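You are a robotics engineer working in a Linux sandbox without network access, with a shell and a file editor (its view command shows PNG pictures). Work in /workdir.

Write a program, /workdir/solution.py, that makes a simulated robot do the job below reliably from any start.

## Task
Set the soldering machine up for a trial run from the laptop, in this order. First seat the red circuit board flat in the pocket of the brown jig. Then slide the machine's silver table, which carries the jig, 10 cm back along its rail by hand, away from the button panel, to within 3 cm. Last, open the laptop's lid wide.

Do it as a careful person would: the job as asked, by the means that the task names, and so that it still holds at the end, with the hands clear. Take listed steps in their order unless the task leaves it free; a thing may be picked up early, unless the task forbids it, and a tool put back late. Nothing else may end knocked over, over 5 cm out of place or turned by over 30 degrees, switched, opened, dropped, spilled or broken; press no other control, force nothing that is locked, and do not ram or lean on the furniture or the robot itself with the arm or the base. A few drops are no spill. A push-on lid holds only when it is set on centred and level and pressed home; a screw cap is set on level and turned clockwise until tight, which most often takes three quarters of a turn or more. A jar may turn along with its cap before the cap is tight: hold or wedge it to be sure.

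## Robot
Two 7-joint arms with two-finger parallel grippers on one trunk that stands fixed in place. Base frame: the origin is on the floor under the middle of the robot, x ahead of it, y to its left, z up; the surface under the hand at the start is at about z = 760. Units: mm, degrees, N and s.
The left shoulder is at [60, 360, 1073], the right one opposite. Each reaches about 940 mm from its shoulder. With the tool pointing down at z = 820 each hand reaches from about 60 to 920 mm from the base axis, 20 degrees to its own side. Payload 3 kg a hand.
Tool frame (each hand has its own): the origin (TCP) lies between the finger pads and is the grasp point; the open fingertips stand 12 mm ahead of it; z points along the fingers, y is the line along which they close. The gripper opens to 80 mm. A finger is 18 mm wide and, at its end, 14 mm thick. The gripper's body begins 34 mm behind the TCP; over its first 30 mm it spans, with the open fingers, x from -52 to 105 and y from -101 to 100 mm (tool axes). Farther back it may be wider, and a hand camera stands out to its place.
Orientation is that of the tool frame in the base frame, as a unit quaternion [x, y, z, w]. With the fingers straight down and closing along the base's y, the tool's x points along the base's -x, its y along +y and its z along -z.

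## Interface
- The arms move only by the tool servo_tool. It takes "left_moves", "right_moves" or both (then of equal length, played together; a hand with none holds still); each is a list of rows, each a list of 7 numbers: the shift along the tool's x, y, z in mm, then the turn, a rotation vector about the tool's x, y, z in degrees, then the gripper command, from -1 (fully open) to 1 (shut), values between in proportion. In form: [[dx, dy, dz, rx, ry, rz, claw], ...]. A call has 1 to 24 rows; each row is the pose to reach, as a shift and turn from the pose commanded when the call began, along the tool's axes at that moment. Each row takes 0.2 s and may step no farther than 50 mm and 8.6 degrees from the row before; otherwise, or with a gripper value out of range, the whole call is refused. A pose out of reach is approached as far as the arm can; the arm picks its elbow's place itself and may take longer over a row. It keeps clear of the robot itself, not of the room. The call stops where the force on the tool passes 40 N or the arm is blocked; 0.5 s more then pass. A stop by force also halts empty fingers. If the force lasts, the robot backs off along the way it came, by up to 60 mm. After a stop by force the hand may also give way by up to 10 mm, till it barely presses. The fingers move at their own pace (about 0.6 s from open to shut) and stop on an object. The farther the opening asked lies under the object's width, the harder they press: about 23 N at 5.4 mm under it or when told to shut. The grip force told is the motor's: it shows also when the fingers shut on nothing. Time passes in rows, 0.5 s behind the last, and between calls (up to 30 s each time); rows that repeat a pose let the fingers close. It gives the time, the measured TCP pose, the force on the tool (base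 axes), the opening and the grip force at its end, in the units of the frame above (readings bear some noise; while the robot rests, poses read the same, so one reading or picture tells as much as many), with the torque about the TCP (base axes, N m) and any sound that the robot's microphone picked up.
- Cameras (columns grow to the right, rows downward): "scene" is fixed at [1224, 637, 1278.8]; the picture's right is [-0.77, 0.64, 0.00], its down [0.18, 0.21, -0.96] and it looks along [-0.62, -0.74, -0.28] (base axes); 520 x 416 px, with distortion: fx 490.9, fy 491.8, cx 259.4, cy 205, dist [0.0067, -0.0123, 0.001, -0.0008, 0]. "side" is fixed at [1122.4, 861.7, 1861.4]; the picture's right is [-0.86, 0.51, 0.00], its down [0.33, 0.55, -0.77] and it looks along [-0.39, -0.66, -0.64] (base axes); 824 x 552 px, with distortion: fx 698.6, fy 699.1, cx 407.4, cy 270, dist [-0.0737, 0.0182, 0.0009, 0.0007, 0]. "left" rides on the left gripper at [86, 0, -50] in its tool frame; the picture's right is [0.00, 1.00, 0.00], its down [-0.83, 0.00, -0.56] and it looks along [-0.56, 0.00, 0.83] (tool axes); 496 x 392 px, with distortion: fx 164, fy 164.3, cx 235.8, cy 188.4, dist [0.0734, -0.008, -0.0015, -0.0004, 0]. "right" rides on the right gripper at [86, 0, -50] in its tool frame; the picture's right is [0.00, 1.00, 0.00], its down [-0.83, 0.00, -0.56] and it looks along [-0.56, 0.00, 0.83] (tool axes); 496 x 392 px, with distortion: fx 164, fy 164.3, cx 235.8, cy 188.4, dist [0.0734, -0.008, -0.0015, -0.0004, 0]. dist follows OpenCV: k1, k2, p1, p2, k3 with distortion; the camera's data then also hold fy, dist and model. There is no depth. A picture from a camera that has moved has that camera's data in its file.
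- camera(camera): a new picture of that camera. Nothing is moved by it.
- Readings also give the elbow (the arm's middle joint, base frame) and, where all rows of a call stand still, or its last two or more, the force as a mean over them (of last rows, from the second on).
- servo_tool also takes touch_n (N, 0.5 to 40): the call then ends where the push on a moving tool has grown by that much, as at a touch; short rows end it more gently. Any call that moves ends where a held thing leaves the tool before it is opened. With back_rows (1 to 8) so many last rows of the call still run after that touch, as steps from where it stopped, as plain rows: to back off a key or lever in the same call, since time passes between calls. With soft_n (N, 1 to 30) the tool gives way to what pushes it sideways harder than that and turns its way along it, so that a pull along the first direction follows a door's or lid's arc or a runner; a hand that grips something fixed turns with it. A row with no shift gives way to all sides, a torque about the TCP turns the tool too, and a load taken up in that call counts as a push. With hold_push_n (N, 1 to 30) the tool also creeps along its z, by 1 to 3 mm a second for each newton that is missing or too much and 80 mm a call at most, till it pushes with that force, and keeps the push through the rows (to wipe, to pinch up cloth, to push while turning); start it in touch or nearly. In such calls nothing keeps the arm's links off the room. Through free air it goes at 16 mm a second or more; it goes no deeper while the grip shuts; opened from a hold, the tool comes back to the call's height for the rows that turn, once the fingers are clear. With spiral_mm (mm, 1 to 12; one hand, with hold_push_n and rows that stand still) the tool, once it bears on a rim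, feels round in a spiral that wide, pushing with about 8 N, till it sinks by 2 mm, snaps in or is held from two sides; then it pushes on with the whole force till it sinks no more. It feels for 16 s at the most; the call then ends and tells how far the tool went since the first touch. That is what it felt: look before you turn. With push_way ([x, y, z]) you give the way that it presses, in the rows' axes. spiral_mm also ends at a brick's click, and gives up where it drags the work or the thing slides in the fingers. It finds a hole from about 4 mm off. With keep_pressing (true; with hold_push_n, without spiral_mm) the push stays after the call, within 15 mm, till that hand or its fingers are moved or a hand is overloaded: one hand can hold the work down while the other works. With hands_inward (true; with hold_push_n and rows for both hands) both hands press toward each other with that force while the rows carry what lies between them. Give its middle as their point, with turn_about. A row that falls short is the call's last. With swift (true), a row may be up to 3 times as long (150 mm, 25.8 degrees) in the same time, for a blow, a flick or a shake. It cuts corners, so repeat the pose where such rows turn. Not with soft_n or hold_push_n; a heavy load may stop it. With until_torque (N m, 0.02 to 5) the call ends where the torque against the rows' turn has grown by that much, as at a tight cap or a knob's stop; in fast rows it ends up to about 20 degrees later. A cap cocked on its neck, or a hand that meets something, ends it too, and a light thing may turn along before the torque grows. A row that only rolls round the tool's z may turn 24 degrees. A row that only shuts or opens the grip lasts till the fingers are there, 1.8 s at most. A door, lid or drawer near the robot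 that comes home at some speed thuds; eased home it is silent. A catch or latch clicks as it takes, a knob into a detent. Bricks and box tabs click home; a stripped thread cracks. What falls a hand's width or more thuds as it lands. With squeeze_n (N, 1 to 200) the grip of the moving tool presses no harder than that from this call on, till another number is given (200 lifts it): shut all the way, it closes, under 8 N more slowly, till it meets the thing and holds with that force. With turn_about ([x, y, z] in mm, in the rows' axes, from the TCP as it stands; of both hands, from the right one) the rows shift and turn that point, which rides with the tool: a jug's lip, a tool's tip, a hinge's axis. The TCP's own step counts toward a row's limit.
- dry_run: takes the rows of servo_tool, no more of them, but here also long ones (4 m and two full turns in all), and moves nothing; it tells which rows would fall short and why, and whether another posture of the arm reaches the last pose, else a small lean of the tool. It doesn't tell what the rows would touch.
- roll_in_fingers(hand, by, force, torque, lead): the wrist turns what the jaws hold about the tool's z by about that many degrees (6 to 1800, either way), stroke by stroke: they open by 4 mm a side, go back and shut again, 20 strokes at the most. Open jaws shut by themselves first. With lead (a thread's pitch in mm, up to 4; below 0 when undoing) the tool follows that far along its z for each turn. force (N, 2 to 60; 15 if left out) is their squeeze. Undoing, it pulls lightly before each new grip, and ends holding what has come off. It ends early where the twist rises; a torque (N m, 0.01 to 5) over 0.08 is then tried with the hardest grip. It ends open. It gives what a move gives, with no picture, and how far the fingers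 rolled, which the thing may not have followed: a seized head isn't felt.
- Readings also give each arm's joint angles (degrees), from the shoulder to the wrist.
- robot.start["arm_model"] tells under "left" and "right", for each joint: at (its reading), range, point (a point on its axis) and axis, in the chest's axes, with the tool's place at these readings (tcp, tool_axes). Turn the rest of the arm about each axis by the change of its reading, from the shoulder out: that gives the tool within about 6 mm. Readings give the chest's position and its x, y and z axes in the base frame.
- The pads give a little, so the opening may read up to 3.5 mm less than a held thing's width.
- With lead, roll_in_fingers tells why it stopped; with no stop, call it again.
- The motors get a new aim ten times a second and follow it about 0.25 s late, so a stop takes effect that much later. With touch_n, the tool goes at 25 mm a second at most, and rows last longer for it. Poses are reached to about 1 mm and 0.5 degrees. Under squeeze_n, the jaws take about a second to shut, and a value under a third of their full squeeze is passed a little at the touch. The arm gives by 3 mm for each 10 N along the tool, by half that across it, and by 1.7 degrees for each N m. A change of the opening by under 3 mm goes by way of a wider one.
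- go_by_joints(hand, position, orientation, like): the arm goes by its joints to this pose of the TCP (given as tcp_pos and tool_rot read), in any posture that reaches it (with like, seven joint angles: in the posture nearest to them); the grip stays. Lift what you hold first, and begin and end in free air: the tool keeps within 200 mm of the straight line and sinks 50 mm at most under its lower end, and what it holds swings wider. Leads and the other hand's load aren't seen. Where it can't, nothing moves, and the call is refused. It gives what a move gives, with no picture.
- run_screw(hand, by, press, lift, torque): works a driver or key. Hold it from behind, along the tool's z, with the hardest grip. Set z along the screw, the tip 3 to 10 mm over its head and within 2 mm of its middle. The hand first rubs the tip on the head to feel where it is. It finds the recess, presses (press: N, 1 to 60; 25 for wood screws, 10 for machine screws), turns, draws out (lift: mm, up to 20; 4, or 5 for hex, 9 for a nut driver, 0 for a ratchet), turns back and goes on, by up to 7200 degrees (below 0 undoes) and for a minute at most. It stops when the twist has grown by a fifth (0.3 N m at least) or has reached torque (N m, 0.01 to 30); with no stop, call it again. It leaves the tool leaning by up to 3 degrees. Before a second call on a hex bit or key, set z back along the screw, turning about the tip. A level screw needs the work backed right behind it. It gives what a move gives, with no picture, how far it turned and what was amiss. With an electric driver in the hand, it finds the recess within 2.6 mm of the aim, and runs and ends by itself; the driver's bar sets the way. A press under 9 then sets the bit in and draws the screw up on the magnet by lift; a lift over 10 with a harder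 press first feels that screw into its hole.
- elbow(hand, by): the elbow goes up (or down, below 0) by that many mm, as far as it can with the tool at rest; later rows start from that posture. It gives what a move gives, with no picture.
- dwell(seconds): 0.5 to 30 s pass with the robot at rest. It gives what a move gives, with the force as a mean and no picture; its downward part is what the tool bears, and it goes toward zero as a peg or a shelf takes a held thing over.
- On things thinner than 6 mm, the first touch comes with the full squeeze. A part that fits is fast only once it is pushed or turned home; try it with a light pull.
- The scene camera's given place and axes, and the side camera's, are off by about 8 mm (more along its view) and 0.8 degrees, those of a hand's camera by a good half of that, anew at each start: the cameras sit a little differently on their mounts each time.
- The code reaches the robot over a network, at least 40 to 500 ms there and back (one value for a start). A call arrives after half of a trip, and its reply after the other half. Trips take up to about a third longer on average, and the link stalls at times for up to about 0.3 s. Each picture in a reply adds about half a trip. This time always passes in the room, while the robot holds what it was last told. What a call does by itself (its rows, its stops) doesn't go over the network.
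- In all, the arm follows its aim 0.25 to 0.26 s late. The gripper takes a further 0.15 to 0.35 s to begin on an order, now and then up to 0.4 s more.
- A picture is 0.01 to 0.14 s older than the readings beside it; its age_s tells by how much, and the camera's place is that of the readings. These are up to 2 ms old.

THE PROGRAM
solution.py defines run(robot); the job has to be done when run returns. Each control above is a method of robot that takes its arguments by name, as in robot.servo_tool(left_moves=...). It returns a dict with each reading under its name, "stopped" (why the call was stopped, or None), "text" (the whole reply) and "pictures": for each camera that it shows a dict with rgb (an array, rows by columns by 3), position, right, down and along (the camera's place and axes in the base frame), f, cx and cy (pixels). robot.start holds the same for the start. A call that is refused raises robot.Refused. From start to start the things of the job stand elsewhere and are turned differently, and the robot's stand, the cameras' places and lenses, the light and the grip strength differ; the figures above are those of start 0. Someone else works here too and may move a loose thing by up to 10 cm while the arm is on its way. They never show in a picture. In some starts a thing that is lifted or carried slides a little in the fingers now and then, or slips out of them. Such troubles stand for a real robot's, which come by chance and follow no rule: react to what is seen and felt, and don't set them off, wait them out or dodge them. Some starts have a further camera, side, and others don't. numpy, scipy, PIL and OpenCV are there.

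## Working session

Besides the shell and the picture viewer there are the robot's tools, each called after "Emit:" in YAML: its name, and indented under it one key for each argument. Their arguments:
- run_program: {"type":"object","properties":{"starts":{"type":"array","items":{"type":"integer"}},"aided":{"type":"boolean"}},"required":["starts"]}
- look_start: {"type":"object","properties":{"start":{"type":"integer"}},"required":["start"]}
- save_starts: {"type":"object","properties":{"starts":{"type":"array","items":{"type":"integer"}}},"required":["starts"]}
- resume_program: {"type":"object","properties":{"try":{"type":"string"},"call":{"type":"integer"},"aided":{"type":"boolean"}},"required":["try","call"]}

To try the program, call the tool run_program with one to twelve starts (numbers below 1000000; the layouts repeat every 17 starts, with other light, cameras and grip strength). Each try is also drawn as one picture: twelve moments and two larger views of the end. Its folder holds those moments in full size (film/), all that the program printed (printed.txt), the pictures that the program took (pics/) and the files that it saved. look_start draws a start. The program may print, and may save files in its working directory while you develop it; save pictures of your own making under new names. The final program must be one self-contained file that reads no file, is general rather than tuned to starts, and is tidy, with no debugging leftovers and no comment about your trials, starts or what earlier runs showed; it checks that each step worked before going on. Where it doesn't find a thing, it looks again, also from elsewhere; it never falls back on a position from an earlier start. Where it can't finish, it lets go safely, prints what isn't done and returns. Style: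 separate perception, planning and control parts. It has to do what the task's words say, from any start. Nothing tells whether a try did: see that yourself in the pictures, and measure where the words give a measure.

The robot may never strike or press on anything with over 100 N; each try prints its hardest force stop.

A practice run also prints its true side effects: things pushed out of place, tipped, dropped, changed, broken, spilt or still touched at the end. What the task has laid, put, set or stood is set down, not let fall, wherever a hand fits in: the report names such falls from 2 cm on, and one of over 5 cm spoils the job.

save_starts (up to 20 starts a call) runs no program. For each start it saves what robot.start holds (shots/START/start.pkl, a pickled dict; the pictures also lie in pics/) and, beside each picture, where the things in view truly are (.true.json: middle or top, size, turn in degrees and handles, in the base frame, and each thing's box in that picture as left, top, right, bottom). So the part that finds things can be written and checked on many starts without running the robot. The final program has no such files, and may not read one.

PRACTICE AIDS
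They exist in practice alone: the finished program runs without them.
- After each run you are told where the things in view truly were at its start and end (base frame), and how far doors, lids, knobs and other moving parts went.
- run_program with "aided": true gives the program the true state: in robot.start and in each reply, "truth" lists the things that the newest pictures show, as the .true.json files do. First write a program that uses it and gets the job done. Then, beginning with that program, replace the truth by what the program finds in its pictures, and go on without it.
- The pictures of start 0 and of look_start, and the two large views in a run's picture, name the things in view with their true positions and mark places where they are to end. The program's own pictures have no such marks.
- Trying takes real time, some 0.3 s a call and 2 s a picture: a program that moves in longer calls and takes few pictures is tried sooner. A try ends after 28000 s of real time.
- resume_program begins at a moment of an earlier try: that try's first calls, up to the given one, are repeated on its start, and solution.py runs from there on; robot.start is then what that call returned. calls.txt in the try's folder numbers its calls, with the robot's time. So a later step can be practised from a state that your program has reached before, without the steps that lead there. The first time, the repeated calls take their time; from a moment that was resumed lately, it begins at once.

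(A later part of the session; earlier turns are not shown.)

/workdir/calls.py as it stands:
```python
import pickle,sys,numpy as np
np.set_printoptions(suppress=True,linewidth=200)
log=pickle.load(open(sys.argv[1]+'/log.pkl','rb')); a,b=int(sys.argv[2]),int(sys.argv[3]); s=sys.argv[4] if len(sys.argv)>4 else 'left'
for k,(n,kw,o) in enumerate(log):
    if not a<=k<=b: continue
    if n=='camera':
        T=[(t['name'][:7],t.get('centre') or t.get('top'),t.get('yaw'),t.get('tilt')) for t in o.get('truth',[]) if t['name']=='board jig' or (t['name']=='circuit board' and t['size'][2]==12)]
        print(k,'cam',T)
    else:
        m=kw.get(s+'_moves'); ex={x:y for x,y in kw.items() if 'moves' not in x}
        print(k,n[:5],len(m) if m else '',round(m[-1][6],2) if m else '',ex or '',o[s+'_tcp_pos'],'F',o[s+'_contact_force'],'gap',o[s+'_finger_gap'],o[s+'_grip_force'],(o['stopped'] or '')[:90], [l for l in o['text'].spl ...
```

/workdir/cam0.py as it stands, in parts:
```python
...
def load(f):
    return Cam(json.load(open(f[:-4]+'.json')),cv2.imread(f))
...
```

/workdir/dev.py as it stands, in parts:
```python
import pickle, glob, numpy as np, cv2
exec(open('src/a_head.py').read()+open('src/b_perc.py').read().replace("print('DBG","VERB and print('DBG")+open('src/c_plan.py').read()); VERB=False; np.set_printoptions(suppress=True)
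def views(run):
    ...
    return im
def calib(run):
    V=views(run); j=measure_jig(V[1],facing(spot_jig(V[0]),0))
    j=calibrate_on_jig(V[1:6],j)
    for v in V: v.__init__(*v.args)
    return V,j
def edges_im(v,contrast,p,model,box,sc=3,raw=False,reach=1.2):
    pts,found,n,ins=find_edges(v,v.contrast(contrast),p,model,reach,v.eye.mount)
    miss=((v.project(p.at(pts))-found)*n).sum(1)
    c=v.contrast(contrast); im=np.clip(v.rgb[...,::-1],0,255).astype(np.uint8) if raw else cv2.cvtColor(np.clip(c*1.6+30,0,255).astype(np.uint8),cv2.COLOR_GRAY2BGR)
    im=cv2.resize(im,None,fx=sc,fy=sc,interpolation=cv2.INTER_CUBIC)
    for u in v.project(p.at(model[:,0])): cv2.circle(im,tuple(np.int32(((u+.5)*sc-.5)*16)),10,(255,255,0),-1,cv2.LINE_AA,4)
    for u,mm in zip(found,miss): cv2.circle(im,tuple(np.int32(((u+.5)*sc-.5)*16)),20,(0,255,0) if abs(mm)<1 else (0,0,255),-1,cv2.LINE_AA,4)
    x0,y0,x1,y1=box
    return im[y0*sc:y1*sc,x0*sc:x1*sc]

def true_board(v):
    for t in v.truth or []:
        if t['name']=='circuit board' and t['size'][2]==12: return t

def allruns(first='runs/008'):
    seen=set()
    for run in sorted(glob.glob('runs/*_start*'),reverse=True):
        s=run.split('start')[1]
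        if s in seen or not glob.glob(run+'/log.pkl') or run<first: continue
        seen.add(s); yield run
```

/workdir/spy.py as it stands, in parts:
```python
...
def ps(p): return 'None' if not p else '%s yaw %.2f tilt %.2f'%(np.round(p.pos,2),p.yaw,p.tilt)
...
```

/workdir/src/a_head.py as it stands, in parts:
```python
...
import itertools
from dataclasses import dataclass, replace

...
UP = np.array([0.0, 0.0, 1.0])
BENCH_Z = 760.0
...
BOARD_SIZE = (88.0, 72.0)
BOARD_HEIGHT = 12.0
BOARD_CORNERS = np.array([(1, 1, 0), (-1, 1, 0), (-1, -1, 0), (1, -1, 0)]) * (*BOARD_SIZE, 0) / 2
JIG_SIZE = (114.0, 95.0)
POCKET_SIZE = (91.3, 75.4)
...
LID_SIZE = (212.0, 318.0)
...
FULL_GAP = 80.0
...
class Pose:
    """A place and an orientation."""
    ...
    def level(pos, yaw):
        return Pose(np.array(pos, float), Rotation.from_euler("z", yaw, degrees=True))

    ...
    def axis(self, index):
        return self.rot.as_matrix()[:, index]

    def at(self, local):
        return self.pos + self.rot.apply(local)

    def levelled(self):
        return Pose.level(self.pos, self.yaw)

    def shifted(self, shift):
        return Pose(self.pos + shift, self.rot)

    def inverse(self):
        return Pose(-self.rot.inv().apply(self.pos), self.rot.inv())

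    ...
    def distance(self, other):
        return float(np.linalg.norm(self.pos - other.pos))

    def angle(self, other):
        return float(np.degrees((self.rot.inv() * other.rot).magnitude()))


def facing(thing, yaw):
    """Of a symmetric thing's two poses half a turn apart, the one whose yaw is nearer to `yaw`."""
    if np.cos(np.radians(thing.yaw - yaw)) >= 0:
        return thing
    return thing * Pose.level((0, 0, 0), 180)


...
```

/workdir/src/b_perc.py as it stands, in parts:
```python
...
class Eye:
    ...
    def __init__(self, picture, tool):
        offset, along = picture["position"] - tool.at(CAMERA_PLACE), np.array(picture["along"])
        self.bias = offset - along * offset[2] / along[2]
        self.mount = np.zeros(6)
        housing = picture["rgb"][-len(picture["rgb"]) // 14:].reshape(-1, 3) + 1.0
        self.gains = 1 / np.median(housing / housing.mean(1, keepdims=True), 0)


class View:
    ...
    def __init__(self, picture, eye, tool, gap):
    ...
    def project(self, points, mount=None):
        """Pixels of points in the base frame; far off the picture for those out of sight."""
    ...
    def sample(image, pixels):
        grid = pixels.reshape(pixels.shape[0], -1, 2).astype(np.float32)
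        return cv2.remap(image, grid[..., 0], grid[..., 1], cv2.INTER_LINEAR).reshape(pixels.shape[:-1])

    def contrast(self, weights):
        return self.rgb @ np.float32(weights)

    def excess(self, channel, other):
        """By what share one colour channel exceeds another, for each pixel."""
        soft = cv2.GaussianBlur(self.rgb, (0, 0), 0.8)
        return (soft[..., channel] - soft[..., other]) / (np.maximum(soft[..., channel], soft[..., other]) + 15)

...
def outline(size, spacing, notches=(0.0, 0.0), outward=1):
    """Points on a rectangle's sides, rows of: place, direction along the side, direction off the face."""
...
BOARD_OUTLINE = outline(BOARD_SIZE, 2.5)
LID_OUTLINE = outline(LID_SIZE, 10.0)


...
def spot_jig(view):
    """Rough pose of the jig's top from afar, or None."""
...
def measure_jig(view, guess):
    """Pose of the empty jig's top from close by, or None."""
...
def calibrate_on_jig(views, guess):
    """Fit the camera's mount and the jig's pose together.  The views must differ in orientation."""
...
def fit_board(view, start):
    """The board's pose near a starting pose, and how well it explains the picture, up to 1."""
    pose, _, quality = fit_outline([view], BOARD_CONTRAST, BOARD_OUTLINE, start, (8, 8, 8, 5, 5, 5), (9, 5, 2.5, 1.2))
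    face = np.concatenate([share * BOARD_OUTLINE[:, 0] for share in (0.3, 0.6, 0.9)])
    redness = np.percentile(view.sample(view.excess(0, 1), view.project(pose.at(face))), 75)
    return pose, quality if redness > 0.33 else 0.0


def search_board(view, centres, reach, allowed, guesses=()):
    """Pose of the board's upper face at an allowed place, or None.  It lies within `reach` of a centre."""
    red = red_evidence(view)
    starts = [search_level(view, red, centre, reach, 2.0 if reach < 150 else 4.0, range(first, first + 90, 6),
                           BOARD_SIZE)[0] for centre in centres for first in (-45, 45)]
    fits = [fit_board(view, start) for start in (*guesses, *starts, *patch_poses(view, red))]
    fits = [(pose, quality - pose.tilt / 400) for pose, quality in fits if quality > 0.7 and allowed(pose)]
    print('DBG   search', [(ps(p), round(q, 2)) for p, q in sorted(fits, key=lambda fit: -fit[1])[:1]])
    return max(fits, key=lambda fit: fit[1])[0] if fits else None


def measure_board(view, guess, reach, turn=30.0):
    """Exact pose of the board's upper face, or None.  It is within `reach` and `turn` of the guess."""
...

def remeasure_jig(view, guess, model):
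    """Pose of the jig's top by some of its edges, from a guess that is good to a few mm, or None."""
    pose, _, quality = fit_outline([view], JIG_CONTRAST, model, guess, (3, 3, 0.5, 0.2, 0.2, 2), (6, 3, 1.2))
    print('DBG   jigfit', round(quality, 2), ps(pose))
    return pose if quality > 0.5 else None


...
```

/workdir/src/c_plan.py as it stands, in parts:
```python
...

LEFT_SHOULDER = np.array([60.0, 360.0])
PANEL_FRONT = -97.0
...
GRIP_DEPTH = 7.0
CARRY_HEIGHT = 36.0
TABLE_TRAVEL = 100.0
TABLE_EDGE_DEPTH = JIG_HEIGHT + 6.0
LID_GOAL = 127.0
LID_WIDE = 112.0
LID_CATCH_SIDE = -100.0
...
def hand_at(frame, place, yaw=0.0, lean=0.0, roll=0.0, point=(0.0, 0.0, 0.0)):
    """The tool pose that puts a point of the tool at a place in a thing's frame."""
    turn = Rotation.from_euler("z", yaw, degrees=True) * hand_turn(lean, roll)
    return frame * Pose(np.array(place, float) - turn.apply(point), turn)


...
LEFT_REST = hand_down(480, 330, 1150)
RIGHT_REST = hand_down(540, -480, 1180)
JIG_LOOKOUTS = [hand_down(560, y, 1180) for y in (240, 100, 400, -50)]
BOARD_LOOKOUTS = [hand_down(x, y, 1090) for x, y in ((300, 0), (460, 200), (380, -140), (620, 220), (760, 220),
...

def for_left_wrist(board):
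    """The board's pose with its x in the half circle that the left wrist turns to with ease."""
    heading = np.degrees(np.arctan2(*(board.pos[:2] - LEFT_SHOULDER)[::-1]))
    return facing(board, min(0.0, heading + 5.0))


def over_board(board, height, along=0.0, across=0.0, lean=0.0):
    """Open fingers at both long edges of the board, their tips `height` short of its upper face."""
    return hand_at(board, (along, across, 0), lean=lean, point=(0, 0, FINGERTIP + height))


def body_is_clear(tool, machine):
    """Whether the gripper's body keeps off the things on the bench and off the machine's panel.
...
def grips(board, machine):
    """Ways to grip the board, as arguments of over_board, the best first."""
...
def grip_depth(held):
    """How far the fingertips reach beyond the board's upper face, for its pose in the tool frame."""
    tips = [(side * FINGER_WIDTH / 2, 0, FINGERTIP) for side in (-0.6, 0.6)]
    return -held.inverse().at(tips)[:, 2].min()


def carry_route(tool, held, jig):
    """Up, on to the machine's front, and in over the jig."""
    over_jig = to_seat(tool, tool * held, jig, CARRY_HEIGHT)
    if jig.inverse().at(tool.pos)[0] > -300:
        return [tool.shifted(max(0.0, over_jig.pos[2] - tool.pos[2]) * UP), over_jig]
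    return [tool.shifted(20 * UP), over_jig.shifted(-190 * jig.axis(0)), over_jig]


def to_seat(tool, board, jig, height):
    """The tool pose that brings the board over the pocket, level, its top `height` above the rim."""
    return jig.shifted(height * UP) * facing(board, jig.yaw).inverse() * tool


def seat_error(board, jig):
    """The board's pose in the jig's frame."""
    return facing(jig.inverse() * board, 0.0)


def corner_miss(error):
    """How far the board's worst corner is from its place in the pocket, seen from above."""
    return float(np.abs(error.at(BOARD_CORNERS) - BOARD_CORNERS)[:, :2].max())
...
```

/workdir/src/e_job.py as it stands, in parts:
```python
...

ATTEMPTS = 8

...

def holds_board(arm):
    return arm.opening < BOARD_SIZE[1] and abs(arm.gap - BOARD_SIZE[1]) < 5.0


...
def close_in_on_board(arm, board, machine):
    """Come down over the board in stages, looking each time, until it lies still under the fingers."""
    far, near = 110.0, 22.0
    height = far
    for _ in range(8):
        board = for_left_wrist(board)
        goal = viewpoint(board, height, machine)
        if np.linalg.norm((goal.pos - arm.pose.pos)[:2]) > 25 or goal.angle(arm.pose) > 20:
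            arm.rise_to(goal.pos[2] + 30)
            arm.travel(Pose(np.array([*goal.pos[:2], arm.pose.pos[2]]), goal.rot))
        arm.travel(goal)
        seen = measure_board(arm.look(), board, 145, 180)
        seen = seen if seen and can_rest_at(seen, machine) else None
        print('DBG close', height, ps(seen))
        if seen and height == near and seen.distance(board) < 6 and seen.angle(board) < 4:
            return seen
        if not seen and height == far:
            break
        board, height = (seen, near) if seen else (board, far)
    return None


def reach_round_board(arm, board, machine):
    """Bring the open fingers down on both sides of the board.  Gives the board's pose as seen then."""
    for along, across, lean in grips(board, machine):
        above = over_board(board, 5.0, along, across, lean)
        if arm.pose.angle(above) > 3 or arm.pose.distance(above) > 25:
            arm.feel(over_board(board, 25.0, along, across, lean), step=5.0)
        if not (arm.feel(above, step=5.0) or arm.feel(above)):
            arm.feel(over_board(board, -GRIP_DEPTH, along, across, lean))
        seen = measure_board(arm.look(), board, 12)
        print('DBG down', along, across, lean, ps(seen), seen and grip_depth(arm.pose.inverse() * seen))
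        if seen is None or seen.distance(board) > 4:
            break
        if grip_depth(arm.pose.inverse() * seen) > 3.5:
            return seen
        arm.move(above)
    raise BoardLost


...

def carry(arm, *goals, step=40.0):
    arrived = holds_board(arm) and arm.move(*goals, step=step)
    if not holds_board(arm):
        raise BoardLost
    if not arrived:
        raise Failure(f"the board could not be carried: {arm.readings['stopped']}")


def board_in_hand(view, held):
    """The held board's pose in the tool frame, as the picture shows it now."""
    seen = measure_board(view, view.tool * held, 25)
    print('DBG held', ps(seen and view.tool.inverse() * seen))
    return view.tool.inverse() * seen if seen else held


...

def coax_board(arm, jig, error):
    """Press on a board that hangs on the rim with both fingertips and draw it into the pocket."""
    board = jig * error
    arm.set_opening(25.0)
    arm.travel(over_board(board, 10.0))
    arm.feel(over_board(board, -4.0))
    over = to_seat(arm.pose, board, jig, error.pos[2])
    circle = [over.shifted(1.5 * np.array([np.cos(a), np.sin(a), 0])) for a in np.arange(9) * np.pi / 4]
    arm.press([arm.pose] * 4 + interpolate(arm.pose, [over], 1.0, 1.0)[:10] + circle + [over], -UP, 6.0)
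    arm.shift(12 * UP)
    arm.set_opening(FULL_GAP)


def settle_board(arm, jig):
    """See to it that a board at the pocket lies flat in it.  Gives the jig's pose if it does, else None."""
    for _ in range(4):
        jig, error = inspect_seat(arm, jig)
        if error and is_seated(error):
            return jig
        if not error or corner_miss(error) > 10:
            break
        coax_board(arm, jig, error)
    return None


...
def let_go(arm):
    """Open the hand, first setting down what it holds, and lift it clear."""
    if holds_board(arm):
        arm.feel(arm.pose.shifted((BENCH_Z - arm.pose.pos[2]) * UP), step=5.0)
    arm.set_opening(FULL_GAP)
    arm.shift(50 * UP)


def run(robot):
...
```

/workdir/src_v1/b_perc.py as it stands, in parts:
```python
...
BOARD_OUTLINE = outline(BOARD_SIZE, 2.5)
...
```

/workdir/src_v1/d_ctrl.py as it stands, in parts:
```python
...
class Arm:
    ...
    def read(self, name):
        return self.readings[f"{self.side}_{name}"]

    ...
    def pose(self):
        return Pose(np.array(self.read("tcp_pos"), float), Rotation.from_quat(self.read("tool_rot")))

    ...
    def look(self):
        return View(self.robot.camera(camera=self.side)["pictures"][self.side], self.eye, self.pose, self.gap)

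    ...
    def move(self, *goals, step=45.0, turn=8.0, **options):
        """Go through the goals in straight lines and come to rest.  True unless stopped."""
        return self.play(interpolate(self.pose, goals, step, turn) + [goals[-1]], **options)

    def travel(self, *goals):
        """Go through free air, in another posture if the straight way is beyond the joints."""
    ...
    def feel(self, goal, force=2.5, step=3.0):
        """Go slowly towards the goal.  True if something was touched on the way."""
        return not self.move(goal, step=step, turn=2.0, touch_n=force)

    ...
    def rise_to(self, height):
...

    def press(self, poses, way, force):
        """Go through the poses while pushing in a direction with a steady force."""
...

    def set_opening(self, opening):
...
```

```bash
cd /workdir; grep -h -A12 "DBG held" runs/011_start10[235]/log.txt | grep -E "jigfit|lower|seat" | cut -c1-140 | head -50; python3 calls.py runs/011_start104 50 60; cat runs/011_start104/printed.txt | head
```

```text
DBG   jigfit 0.67 [782.81 170.06 970.82] yaw 0.38 tilt 0.02
DBG   jigfit 0.42 [783.05 170.02 970.8 ] yaw -0.00 tilt 0.04
DBG lower 10.0 [-1.22 -0.1  13.75] yaw -0.21 tilt 0.37 1.35 False
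DBG   jigfit 0.53 [782.88 170.25 970.85] yaw 0.63 tilt 0.05
DBG lower 10.0 [ 0.05  0.63 13.76] yaw -0.15 tilt 0.13 0.74 False
DBG   jigfit 0.49 [783.6  169.91 970.86] yaw 0.29 tilt 0.06
DBG lower 1.3 [ 0.46 -1.18  5.03] yaw 0.35 tilt 0.35 1.45 False
DBG   jigfit 0.49 [782.75 170.33 970.99] yaw -0.05 tilt 0.04
DBG lower 1.3 [-0.44  0.39  4.74] yaw 0.21 tilt 0.16 0.57 False
DBG   jigfit 0.49 [783.44 170.28 970.86] yaw 0.12 tilt 0.04
DBG lower 1.3 [ 0.54 -0.06  4.61] yaw -0.29 tilt 0.28 0.72 False
DBG   jigfit 0.5 [782.72 170.15 970.87] yaw 0.18 tilt 0.06
DBG lower 1.3 [-0.34  0.35  4.98] yaw 0.08 tilt 0.04 0.42 False
DBG   jigfit 0.86 [781.28 167.75 970.77] yaw 1.27 tilt 0.01
DBG seat [0.38 0.79 2.3 ] yaw 0.83 tilt 2.39
DBG   jigfit 0.91 [781.83 167.43 970.71] yaw 1.37 tilt 0.02
DBG seat [-0.43 -0.33  0.26] yaw -0.06 tilt 0.52
50 cam [('circuit', [495.0, 200.0, 765.0], -76.0, 178), ('board j', [780.0, 170.0, 956.0], -90.0, 0), ('circuit', [535.0, 93.0, 769.0], -91.0, 0), ('circuit', [540.0, 369.0, 769.0], -90.0, 0), ('circuit', [540.0, 461.0, 769.0], -92.0, 0)]
51 servo 5 -1.0  [493.1, 199.8, 901.7] F [0.2, -0.8, 0.2] gap 79.9 0.1  
52 cam [('circuit', [495.0, 200.0, 765.0], -76.0, 178), ('circuit', [535.0, 93.0, 769.0], -91.0, 0), ('circuit', [540.0, 369.0, 769.0], -90.0, 0), ('board j', [780.0, 170.0, 956.0], -90.0, 0), ('circuit', [540.0, 461.0, 769.0], -92.0, 0)]
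53 servo 4 -1.0  [494.3, 201.2, 800.7] F [1.1, 0.4, 0.5] gap 79.9 0.0  
54 cam [('circuit', [495.0, 200.0, 765.0], -76.0, 178), ('circuit', [535.0, 93.0, 769.0], -91.0, 0), ('circuit', [540.0, 369.0, 769.0], -90.0, 0), ('circuit', [540.0, 461.0, 769.0], -92.0, 0), ('board j', [780.0, 170.0, 956.0], -90.0, 0), ('circuit', [540.0, 553.0, 769.0], -88.0, 0)]
55 servo 6 -1.0 {'touch_n': 2.5} [492.4, 199.9, 779.4] F [-0.4, -0.1, -0.5] gap 79.9 0.1  
56 servo 2 -1.0 {'touch_n': 2.5} [493.9, 199.9, 780.9] F [-0.2, 0.4, 0.4] gap 79.9 0.1  
57 servo 6 -1.0 {'touch_n': 2.5} [493.8, 199.3, 774.6] F [0.5, -0.3, -0.6] gap 79.9 0.0 stopped in row 4 (left hand): the force on the tool changed by as much as was asked; the c 
58 cam [('circuit', [495.0, 200.0, 765.0], -76.0, 178), ('circuit', [535.0, 93.0, 769.0], -91.0, 0), ('circuit', [540.0, 369.0, 769.0], -90.0, 0), ('circuit', [540.0, 461.0, 769.0], -92.0, 0), ('board j', [780.0, 170.0, 956.0], -90.0, 0), ('circuit', [540.0, 553.0, 769.0], -88.0, 0)]
59 servo 1 -1.0  [493.8, 199.4, 774.6] F [-1.1, -0.3, 0.4] gap 79.9 0.0  
60 servo 4 -1.0  [493.0, 200.4, 825.1] F [0.4, 0.6, 0.3] gap 79.9 0.1  
```

View /workdir/runs/011_start104/pics/020_left.png

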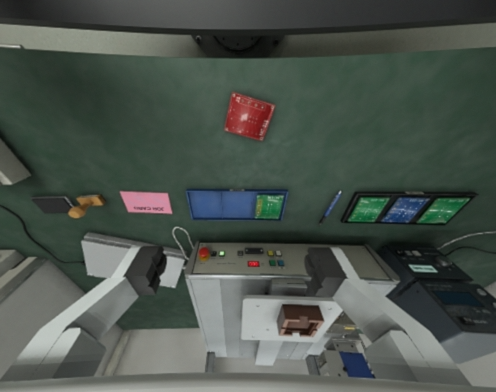

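```bash
cd /workdir; python3 - <<'E'
s=open('src/b_perc.py').read()
s=s.replace('''LID_OUTLINE = outline(LID_SIZE, 10.0)
''','''BOARD_FACE = np.array(list(itertools.product(np.linspace(-0.9, 0.9, 20), repeat=2))) @ np.diag(BOARD_CORNERS[0])[:2]
LID_OUTLINE = outline(LID_SIZE, 10.0)
''')
s=s.replace('''def remeasure_jig(''','''def parts_share(view, board):
    pixels = view.project(board.at(BOARD_FACE))
    pixels = pixels[view.sample(view.clear, pixels) > 0.99]
    red, redness = view.sample(view.contrast((1, 0, 0)), pixels), view.sample(view.excess(0, 1), pixels)
    return np.mean((red < 0.75 * np.median(red)) & (redness < 0.2))


def remeasure_jig(''')
open('src/b_perc.py','w').write(s)
E
cat > d11.py <<'E'
from dev import *
from multiprocessing import Pool
def one(run):
    try: V,j=calib(run)
    except Exception as e: return run,'x'
    out=[]
    for v in V[6:46]:
        t=true_board(v)
        if v.side!='left' or not t: continue
        c=np.array(t['centre'],float); d=np.linalg.norm(v.tool.pos-c)
        if d>70 or 10<t['tilt']<170: continue
        g=Pose.level(c+(0,0,6 if t['tilt']<90 else -2),t['yaw']+90)
        p,q=fit_board(v,g)
        out.append((t['tilt']>90,round(q,2),round(parts_share(v,p),2),round(d)))
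    up=[o for o in out if not o[0]]
    return run,len(up),'max share',max(o[2] for o in up),'min q',min(o[1] for o in up),[o[1:] for o in out if o[0]][:8]
with Pool(2) as P:
    for r in P.map(one,list(allruns())): print(*r)
E
time OMP_NUM_THREADS=1 python3 d11.py 2>&1 | sed 's/np.float64//g' | tail -30
```

```text
multiprocessing.pool.RemoteTraceback: 
"""
Traceback (most recent call last):
  File "/workdir/d11.py", line 16, in one
    return run,len(up),'max share',max(o[2] for o in up),'min q',min(o[1] for o in up),[o[1:] for o in out if o[0]][:8]
                                   ~~~^^^^^^^^^^^^^^^^^^
ValueError: max() iterable argument is empty
"""

The above exception was the direct cause of the following exception:

Traceback (most recent call last):
  File "/workdir/d11.py", line 18, in <module>
    for r in P.map(one,list(allruns())): print(*r)
             ~~~~~^^^^^^^^^^^^^^^^^^^^^
ValueError: max() iterable argument is empty
real	3m13.016s
user	4m47.244s
sys	0m4.455s
```

```bash
cd /workdir; mkdir -p cache; python3 - <<'E'
s=open('dev.py').read()
old=s[s.index('def calib(run):'):s.index('def edges_im')]
new='''def calib(run):
    import os
    V=views(run); f='cache/'+run.split('/')[-1]+'.pkl'
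    if os.path.exists(f):
        m,p,y=pickle.load(open(f,'rb')); V[0].eye.mount=m; j=Pose.level(p,y)
    else:
        j=measure_jig(V[1],facing(spot_jig(V[0]),0)); j=calibrate_on_jig(V[1:6],j)
        pickle.dump((V[0].eye.mount,j.pos,j.yaw),open(f,'wb'))
    for v in V: v.__init__(*v.args)
    return V,j
'''
open('dev.py','w').write(s.replace(old,new))
E
sed -i "s/max(o\[2\] for o in up)/max([o[2] for o in up]+[0])/; s/min(o\[1\] for o in up)/min([o[1] for o in up]+[1])/" d11.py
time OMP_NUM_THREADS=1 python3 d11.py 2>&1 | sed 's/np.float64//g' | tail -30
```

```text
runs/011_start105 8 max share 0.02 min q 0.8 [(0.72, (0.27), 39), (0.75, (0.28), 40), (0.72, (0.28), 41), (0.76, (0.26), 39), (0.74, (0.26), 40), (0.75, (0.25), 40), (0.75, (0.28), 38), (0.77, (0.28), 42)]
runs/011_start104 3 max share 0.01 min q 0.92 [(0.84, (0.24), 34), (0.71, (0.28), 10), (0.92, (0.26), 36), (0.68, (0.29), 10), (0.89, (0.25), 36), (0.65, (0.28), 9), (0.76, (0.23), 35), (0.73, (0.29), 9)]
runs/011_start103 26 max share 0.15 min q 0.78 []
runs/011_start102 14 max share 0.02 min q 0.92 [(0.63, (0.34), 42), (0.73, (0.35), 42), (0.79, (0.3), 43)]
runs/011_start101 x
runs/011_start100 0 max share 0 min q 1 []
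runs/010_start9 16 max share 0.02 min q 0.88 []
runs/010_start8 10 max share 0.01 min q 0.9 []
runs/010_start23 11 max share 0.04 min q 0.8 []
runs/010_start21 16 max share 0.01 min q 0.87 []
runs/010_start20 12 max share 0.03 min q 0.86 []
runs/010_start2 19 max share 0.01 min q 0.88 []
runs/010_start16 10 max share 0.02 min q 0.86 []
runs/010_start15 15 max share 0.04 min q 0.83 []
runs/010_start14 19 max share 0.01 min q 0.89 []
runs/010_start13 13 max share 0.02 min q 0.85 []
runs/010_start11 12 max share 0.01 min q 0.89 []
runs/010_start10 8 max share 0.02 min q 0.94 []
runs/009_start7 15 max share 0.01 min q 0.84 []
runs/009_start6 14 max share 0.01 min q 0.88 []
runs/009_start5 18 max share 0.03 min q 0.8 []
runs/009_start4 12 max share 0.01 min q 0.84 []
runs/009_start3 17 max share 0.03 min q 0.8 []
runs/009_start1 15 max share 0.01 min q 0.94 []
runs/009_start0 12 max share 0.08 min q 0.87 []
runs/008_start12 13 max share 0.01 min q 0.68 []
real	3m23.778s
user	5m16.300s
sys	0m4.281s
```

```bash
cd /workdir; cp -r src src_v2; python3 - <<'E'
def sub(f,old,new):
    s=open(f).read(); assert s.count(old)==1,(f,old,s.count(old)); open(f,'w').write(s.replace(old,new))
def between(f,a,b,new):
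    s=open(f).read(); i=s.index(a); j=s.index(b,i) if b else len(s); open(f,'w').write(s[:i]+new+s[j:])
A,B,C,D,E=['src/'+n+'.py' for n in('a_head','b_perc','c_plan','d_ctrl','e_job')]
sub(A,'from dataclasses import dataclass, replace','from dataclasses import dataclass')
sub(A,'BOARD_HEIGHT = 12.0\n','BOARD_HEIGHT = 12.0\nBOARD_THICKNESS = 2.8\n')
sub(A,'''    def inverse(self):''','''    def at_height(self, height):
        return Pose(np.array([*self.pos[:2], height]), self.rot)

    def inverse(self):''')
between(B,'def parts_share','def remeasure_jig','')
sub(B,'def search_board(','''def shows_parts(view, board):
    """Whether the board is the wrong way up: its dark and green parts then cover much of its face."""
    pixels = view.project(board.at(BOARD_FACE))
    red, redness, clear = (view.sample(image, pixels)
                           for image in (view.contrast((1, 0, 0)), view.excess(0, 1), view.clear))
    return ((red < 0.75 * np.median(red)) & (redness < 0.2) & (clear > 0.99)).mean() > 0.16


def search_board(''')
sub(B,'''    fits = [(pose, quality - pose.tilt / 400) for pose, quality in fits if quality > 0.7 and allowed(pose)]
''','''    fits = [(pose, quality - pose.tilt / 400) for pose, quality in fits
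            if allowed(pose) and (quality > 0.7 or quality > 0.55 and shows_parts(view, pose))]
''')
sub(B,'''    face = np.concatenate([share * BOARD_OUTLINE[:, 0] for share in (0.3, 0.6, 0.9)])
    redness = np.percentile(view.sample(view.excess(0, 1), view.project(pose.at(face))), 75)
''','''    redness = np.percentile(view.sample(view.excess(0, 1), view.project(pose.at(BOARD_FACE))), 75)
''')

sub(C,'LEFT_SHOULDER = np.array([60.0, 360.0])','SHOULDERS = {"left": np.array([60.0, 360.0]), "right": np.array([60.0, -360.0])}')
sub(C,'CARRY_HEIGHT = 36.0\n','CARRY_HEIGHT = 36.0\nLOW_CARRY_Z = BENCH_Z + 90.0\nFREE_LANE = -195.0\nFINGER_STAGGER = 28.0\n')
sub(C,'JIG_LOOKOUTS =','HANDOVER = hand_at(Pose.level((420, 0, 950), -90), (0, 0, 0), lean=90)\nJIG_LOOKOUTS =')
between(C,'def for_left_wrist','def over_board','''def for_wrist(board, side):
    """The board's pose with its x in the half circle that this side's wrist turns to with ease."""
    heading = np.degrees(np.arctan2(*(board.pos[:2] - SHOULDERS[side])[::-1]))
    return facing(board, min(0.0, heading + 5.0) if side == "left" else max(0.0, heading - 5.0))


''')
between(C,'def carry_route','def to_seat','''def carry_route(tool, held, jig):
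    """Low over the bench to the machine's front, up, and in over the jig."""
    over_jig = to_seat(tool, tool * held, jig, CARRY_HEIGHT)
    front = over_jig.shifted(FREE_LANE * jig.axis(0))
    if jig.inverse().at(tool.pos)[0] > FREE_LANE - 30:
        return [tool.at_height(max(tool.pos[2], over_jig.pos[2])), over_jig]
    return [tool.at_height(LOW_CARRY_Z), front.at_height(LOW_CARRY_Z), front, over_jig]


def touch_point(board, machine):
    """Fingertips on the board, as near to its middle as the machine's panel lets the hand come."""
    poses = [over_board(Pose.level(board.pos, machine.yaw), 0.0, -back) for back in range(0, 45, 4)]
    return next((pose for pose in poses if body_is_clear(pose, machine)), poses[-1])


def other_face(board):
    return board * Pose(-BOARD_THICKNESS * UP, Rotation.from_euler("x", 180, degrees=True))


''')

between(E,'ATTEMPTS = 8','def holds_board','''ATTEMPTS = 10


class BoardLost(Exception):
    """The board is not where it was, or not in the fingers: it has to be found anew."""


''')
sub(E,'board = for_left_wrist(board)','board = for_wrist(board, arm.side)')
sub(E,'arm.travel(Pose(np.array([*goal.pos[:2], arm.pose.pos[2]]), goal.rot))','arm.travel(goal.at_height(arm.pose.pos[2]))')
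between(E,'def reach_round_board','def carry(','''def drag_board(arm, contact, motions):
    """Press on the board with both fingertips at `contact`, and take it through motions of the base frame."""
    arm.set_opening(25.0)
    arm.travel(contact.shifted(16 * UP))
    arm.feel(contact.shifted(-5 * UP))
    arm.press([arm.pose] * 4 + [motion * arm.pose for motion in motions], -UP, 6.0)
    arm.shift(16 * UP)
    arm.set_opening(FULL_GAP)


def free_board(arm, board, machine, shift):
    """Drag a board that cannot be gripped where it lies."""
    contact = touch_point(board, machine)
    arm.travel(contact.shifted(35 * UP))
    drag_board(arm, contact, [Pose.level(share * shift, 0) for share in np.linspace(0.05, 1, 20)])


def reach_round_board(arm, board, machine):
    """Bring the open fingers down on both sides of the board.  Gives the board's pose as seen then.

    If the panel or something under a finger bars every grip, the board is dragged away from it.
    """
    shift = (FREE_LANE - machine.inverse().at(board.pos)[0]) * machine.axis(0)
    for along, across, lean in grips(board, machine):
        above = over_board(board, 5.0, along, across, lean)
        if arm.pose.angle(above) > 3 or arm.pose.distance(above) > 25:
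            arm.feel(over_board(board, 25.0, along, across, lean), step=5.0)
        touched = (arm.feel(above, step=5.0) or arm.feel(above)
                   or arm.feel(over_board(board, -GRIP_DEPTH, along, across, lean)))
        if touched:
            arm.press([arm.pose] * 5, arm.pose.axis(2), 3.0)
        seen = measure_board(arm.look(), board, 12)
        print('DBG down', along, across, lean, ps(seen), seen and grip_depth(arm.pose.inverse() * seen), touched, arm.read("torque"), arm.read("contact_force"))
        if seen is None or seen.distance(board) > 4:
            raise BoardLost
        if grip_depth(arm.pose.inverse() * seen) > (2.0 if seen.pos[2] < BENCH_Z + 7 else 3.5):
            return seen
        side = np.sign(np.dot(arm.read("torque"), board.axis(0)))
        shift = -25.0 * side * board.levelled().axis(1)
        arm.move(above)
    print('DBG free', shift)
    free_board(arm, board, machine, shift)
    raise BoardLost


def pick_board(arm, board, machine):
    """Grip the board by its long edges and lift it.  Gives its pose in the tool frame."""
    board = reach_round_board(arm, board, machine)
    arm.set_opening(0.0)
    held = arm.pose.inverse() * board
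    carry(arm, arm.pose.shifted(30 * UP), step=15.0)
    view = arm.look()
    held = board_in_hand(view, held)
    return held, shows_parts(view, view.tool * held)


def turn_board_over(giver, taker, held, place):
    """Pass the board to the other hand, which lays it on the bench at a free place, its other face up."""
    taker.travel(HANDOVER * Pose(np.array([0, 0, 120.0]), Rotation.from_euler("x", 180, degrees=True)))
    carry(giver, giver.pose.at_height(max(giver.pose.pos[2], HANDOVER.pos[2])), HANDOVER.shifted(100 * UP) * Pose.level((0, 0, -100), 0), HANDOVER)
    board = other_face(giver.pose * board_in_hand(giver.look(), held))
    along = board.inverse().at(giver.pose.pos)[0]
    along -= FINGER_STAGGER * (1 if along > 0 else -1)
    taker.travel(over_board(board, 15.0, along))
    if taker.feel(over_board(board, -GRIP_DEPTH, along)):
        taker.move(over_board(board, 100.0, along))
        carry(giver, giver.pose * Pose.level((0, 0, -100), 0), to_place(giver.pose, held, for_wrist(place, giver.side), 60))
        raise BoardLost
    taker.set_opening(0.0)
    giver.set_opening(FULL_GAP)
    held = taker.pose.inverse() * board
    giver.travel(giver.pose * Pose.level((0, 0, -100), 0), LEFT_REST)
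    carry(taker, for_wrist(place, taker.side).shifted(150 * UP) * held.inverse(), for_wrist(place, taker.side).shifted(20 * UP) * held.inverse())
    let_go(taker)
    taker.rise_to(RIGHT_REST.pos[2] - 150)
    taker.travel(RIGHT_REST)


''')
between(E,'def coax_board','def settle_board','''def coax_board(arm, jig, error):
    """Draw a board that hangs on the rim over the pocket, and round in a small circle until it drops in."""
    board = jig * error
    home = jig.shifted(error.pos[2] * UP) * board.inverse()
    shares = np.linspace(0.1, 1, 10)
    ...


''')
E
echo
```

```text
(no output)
```

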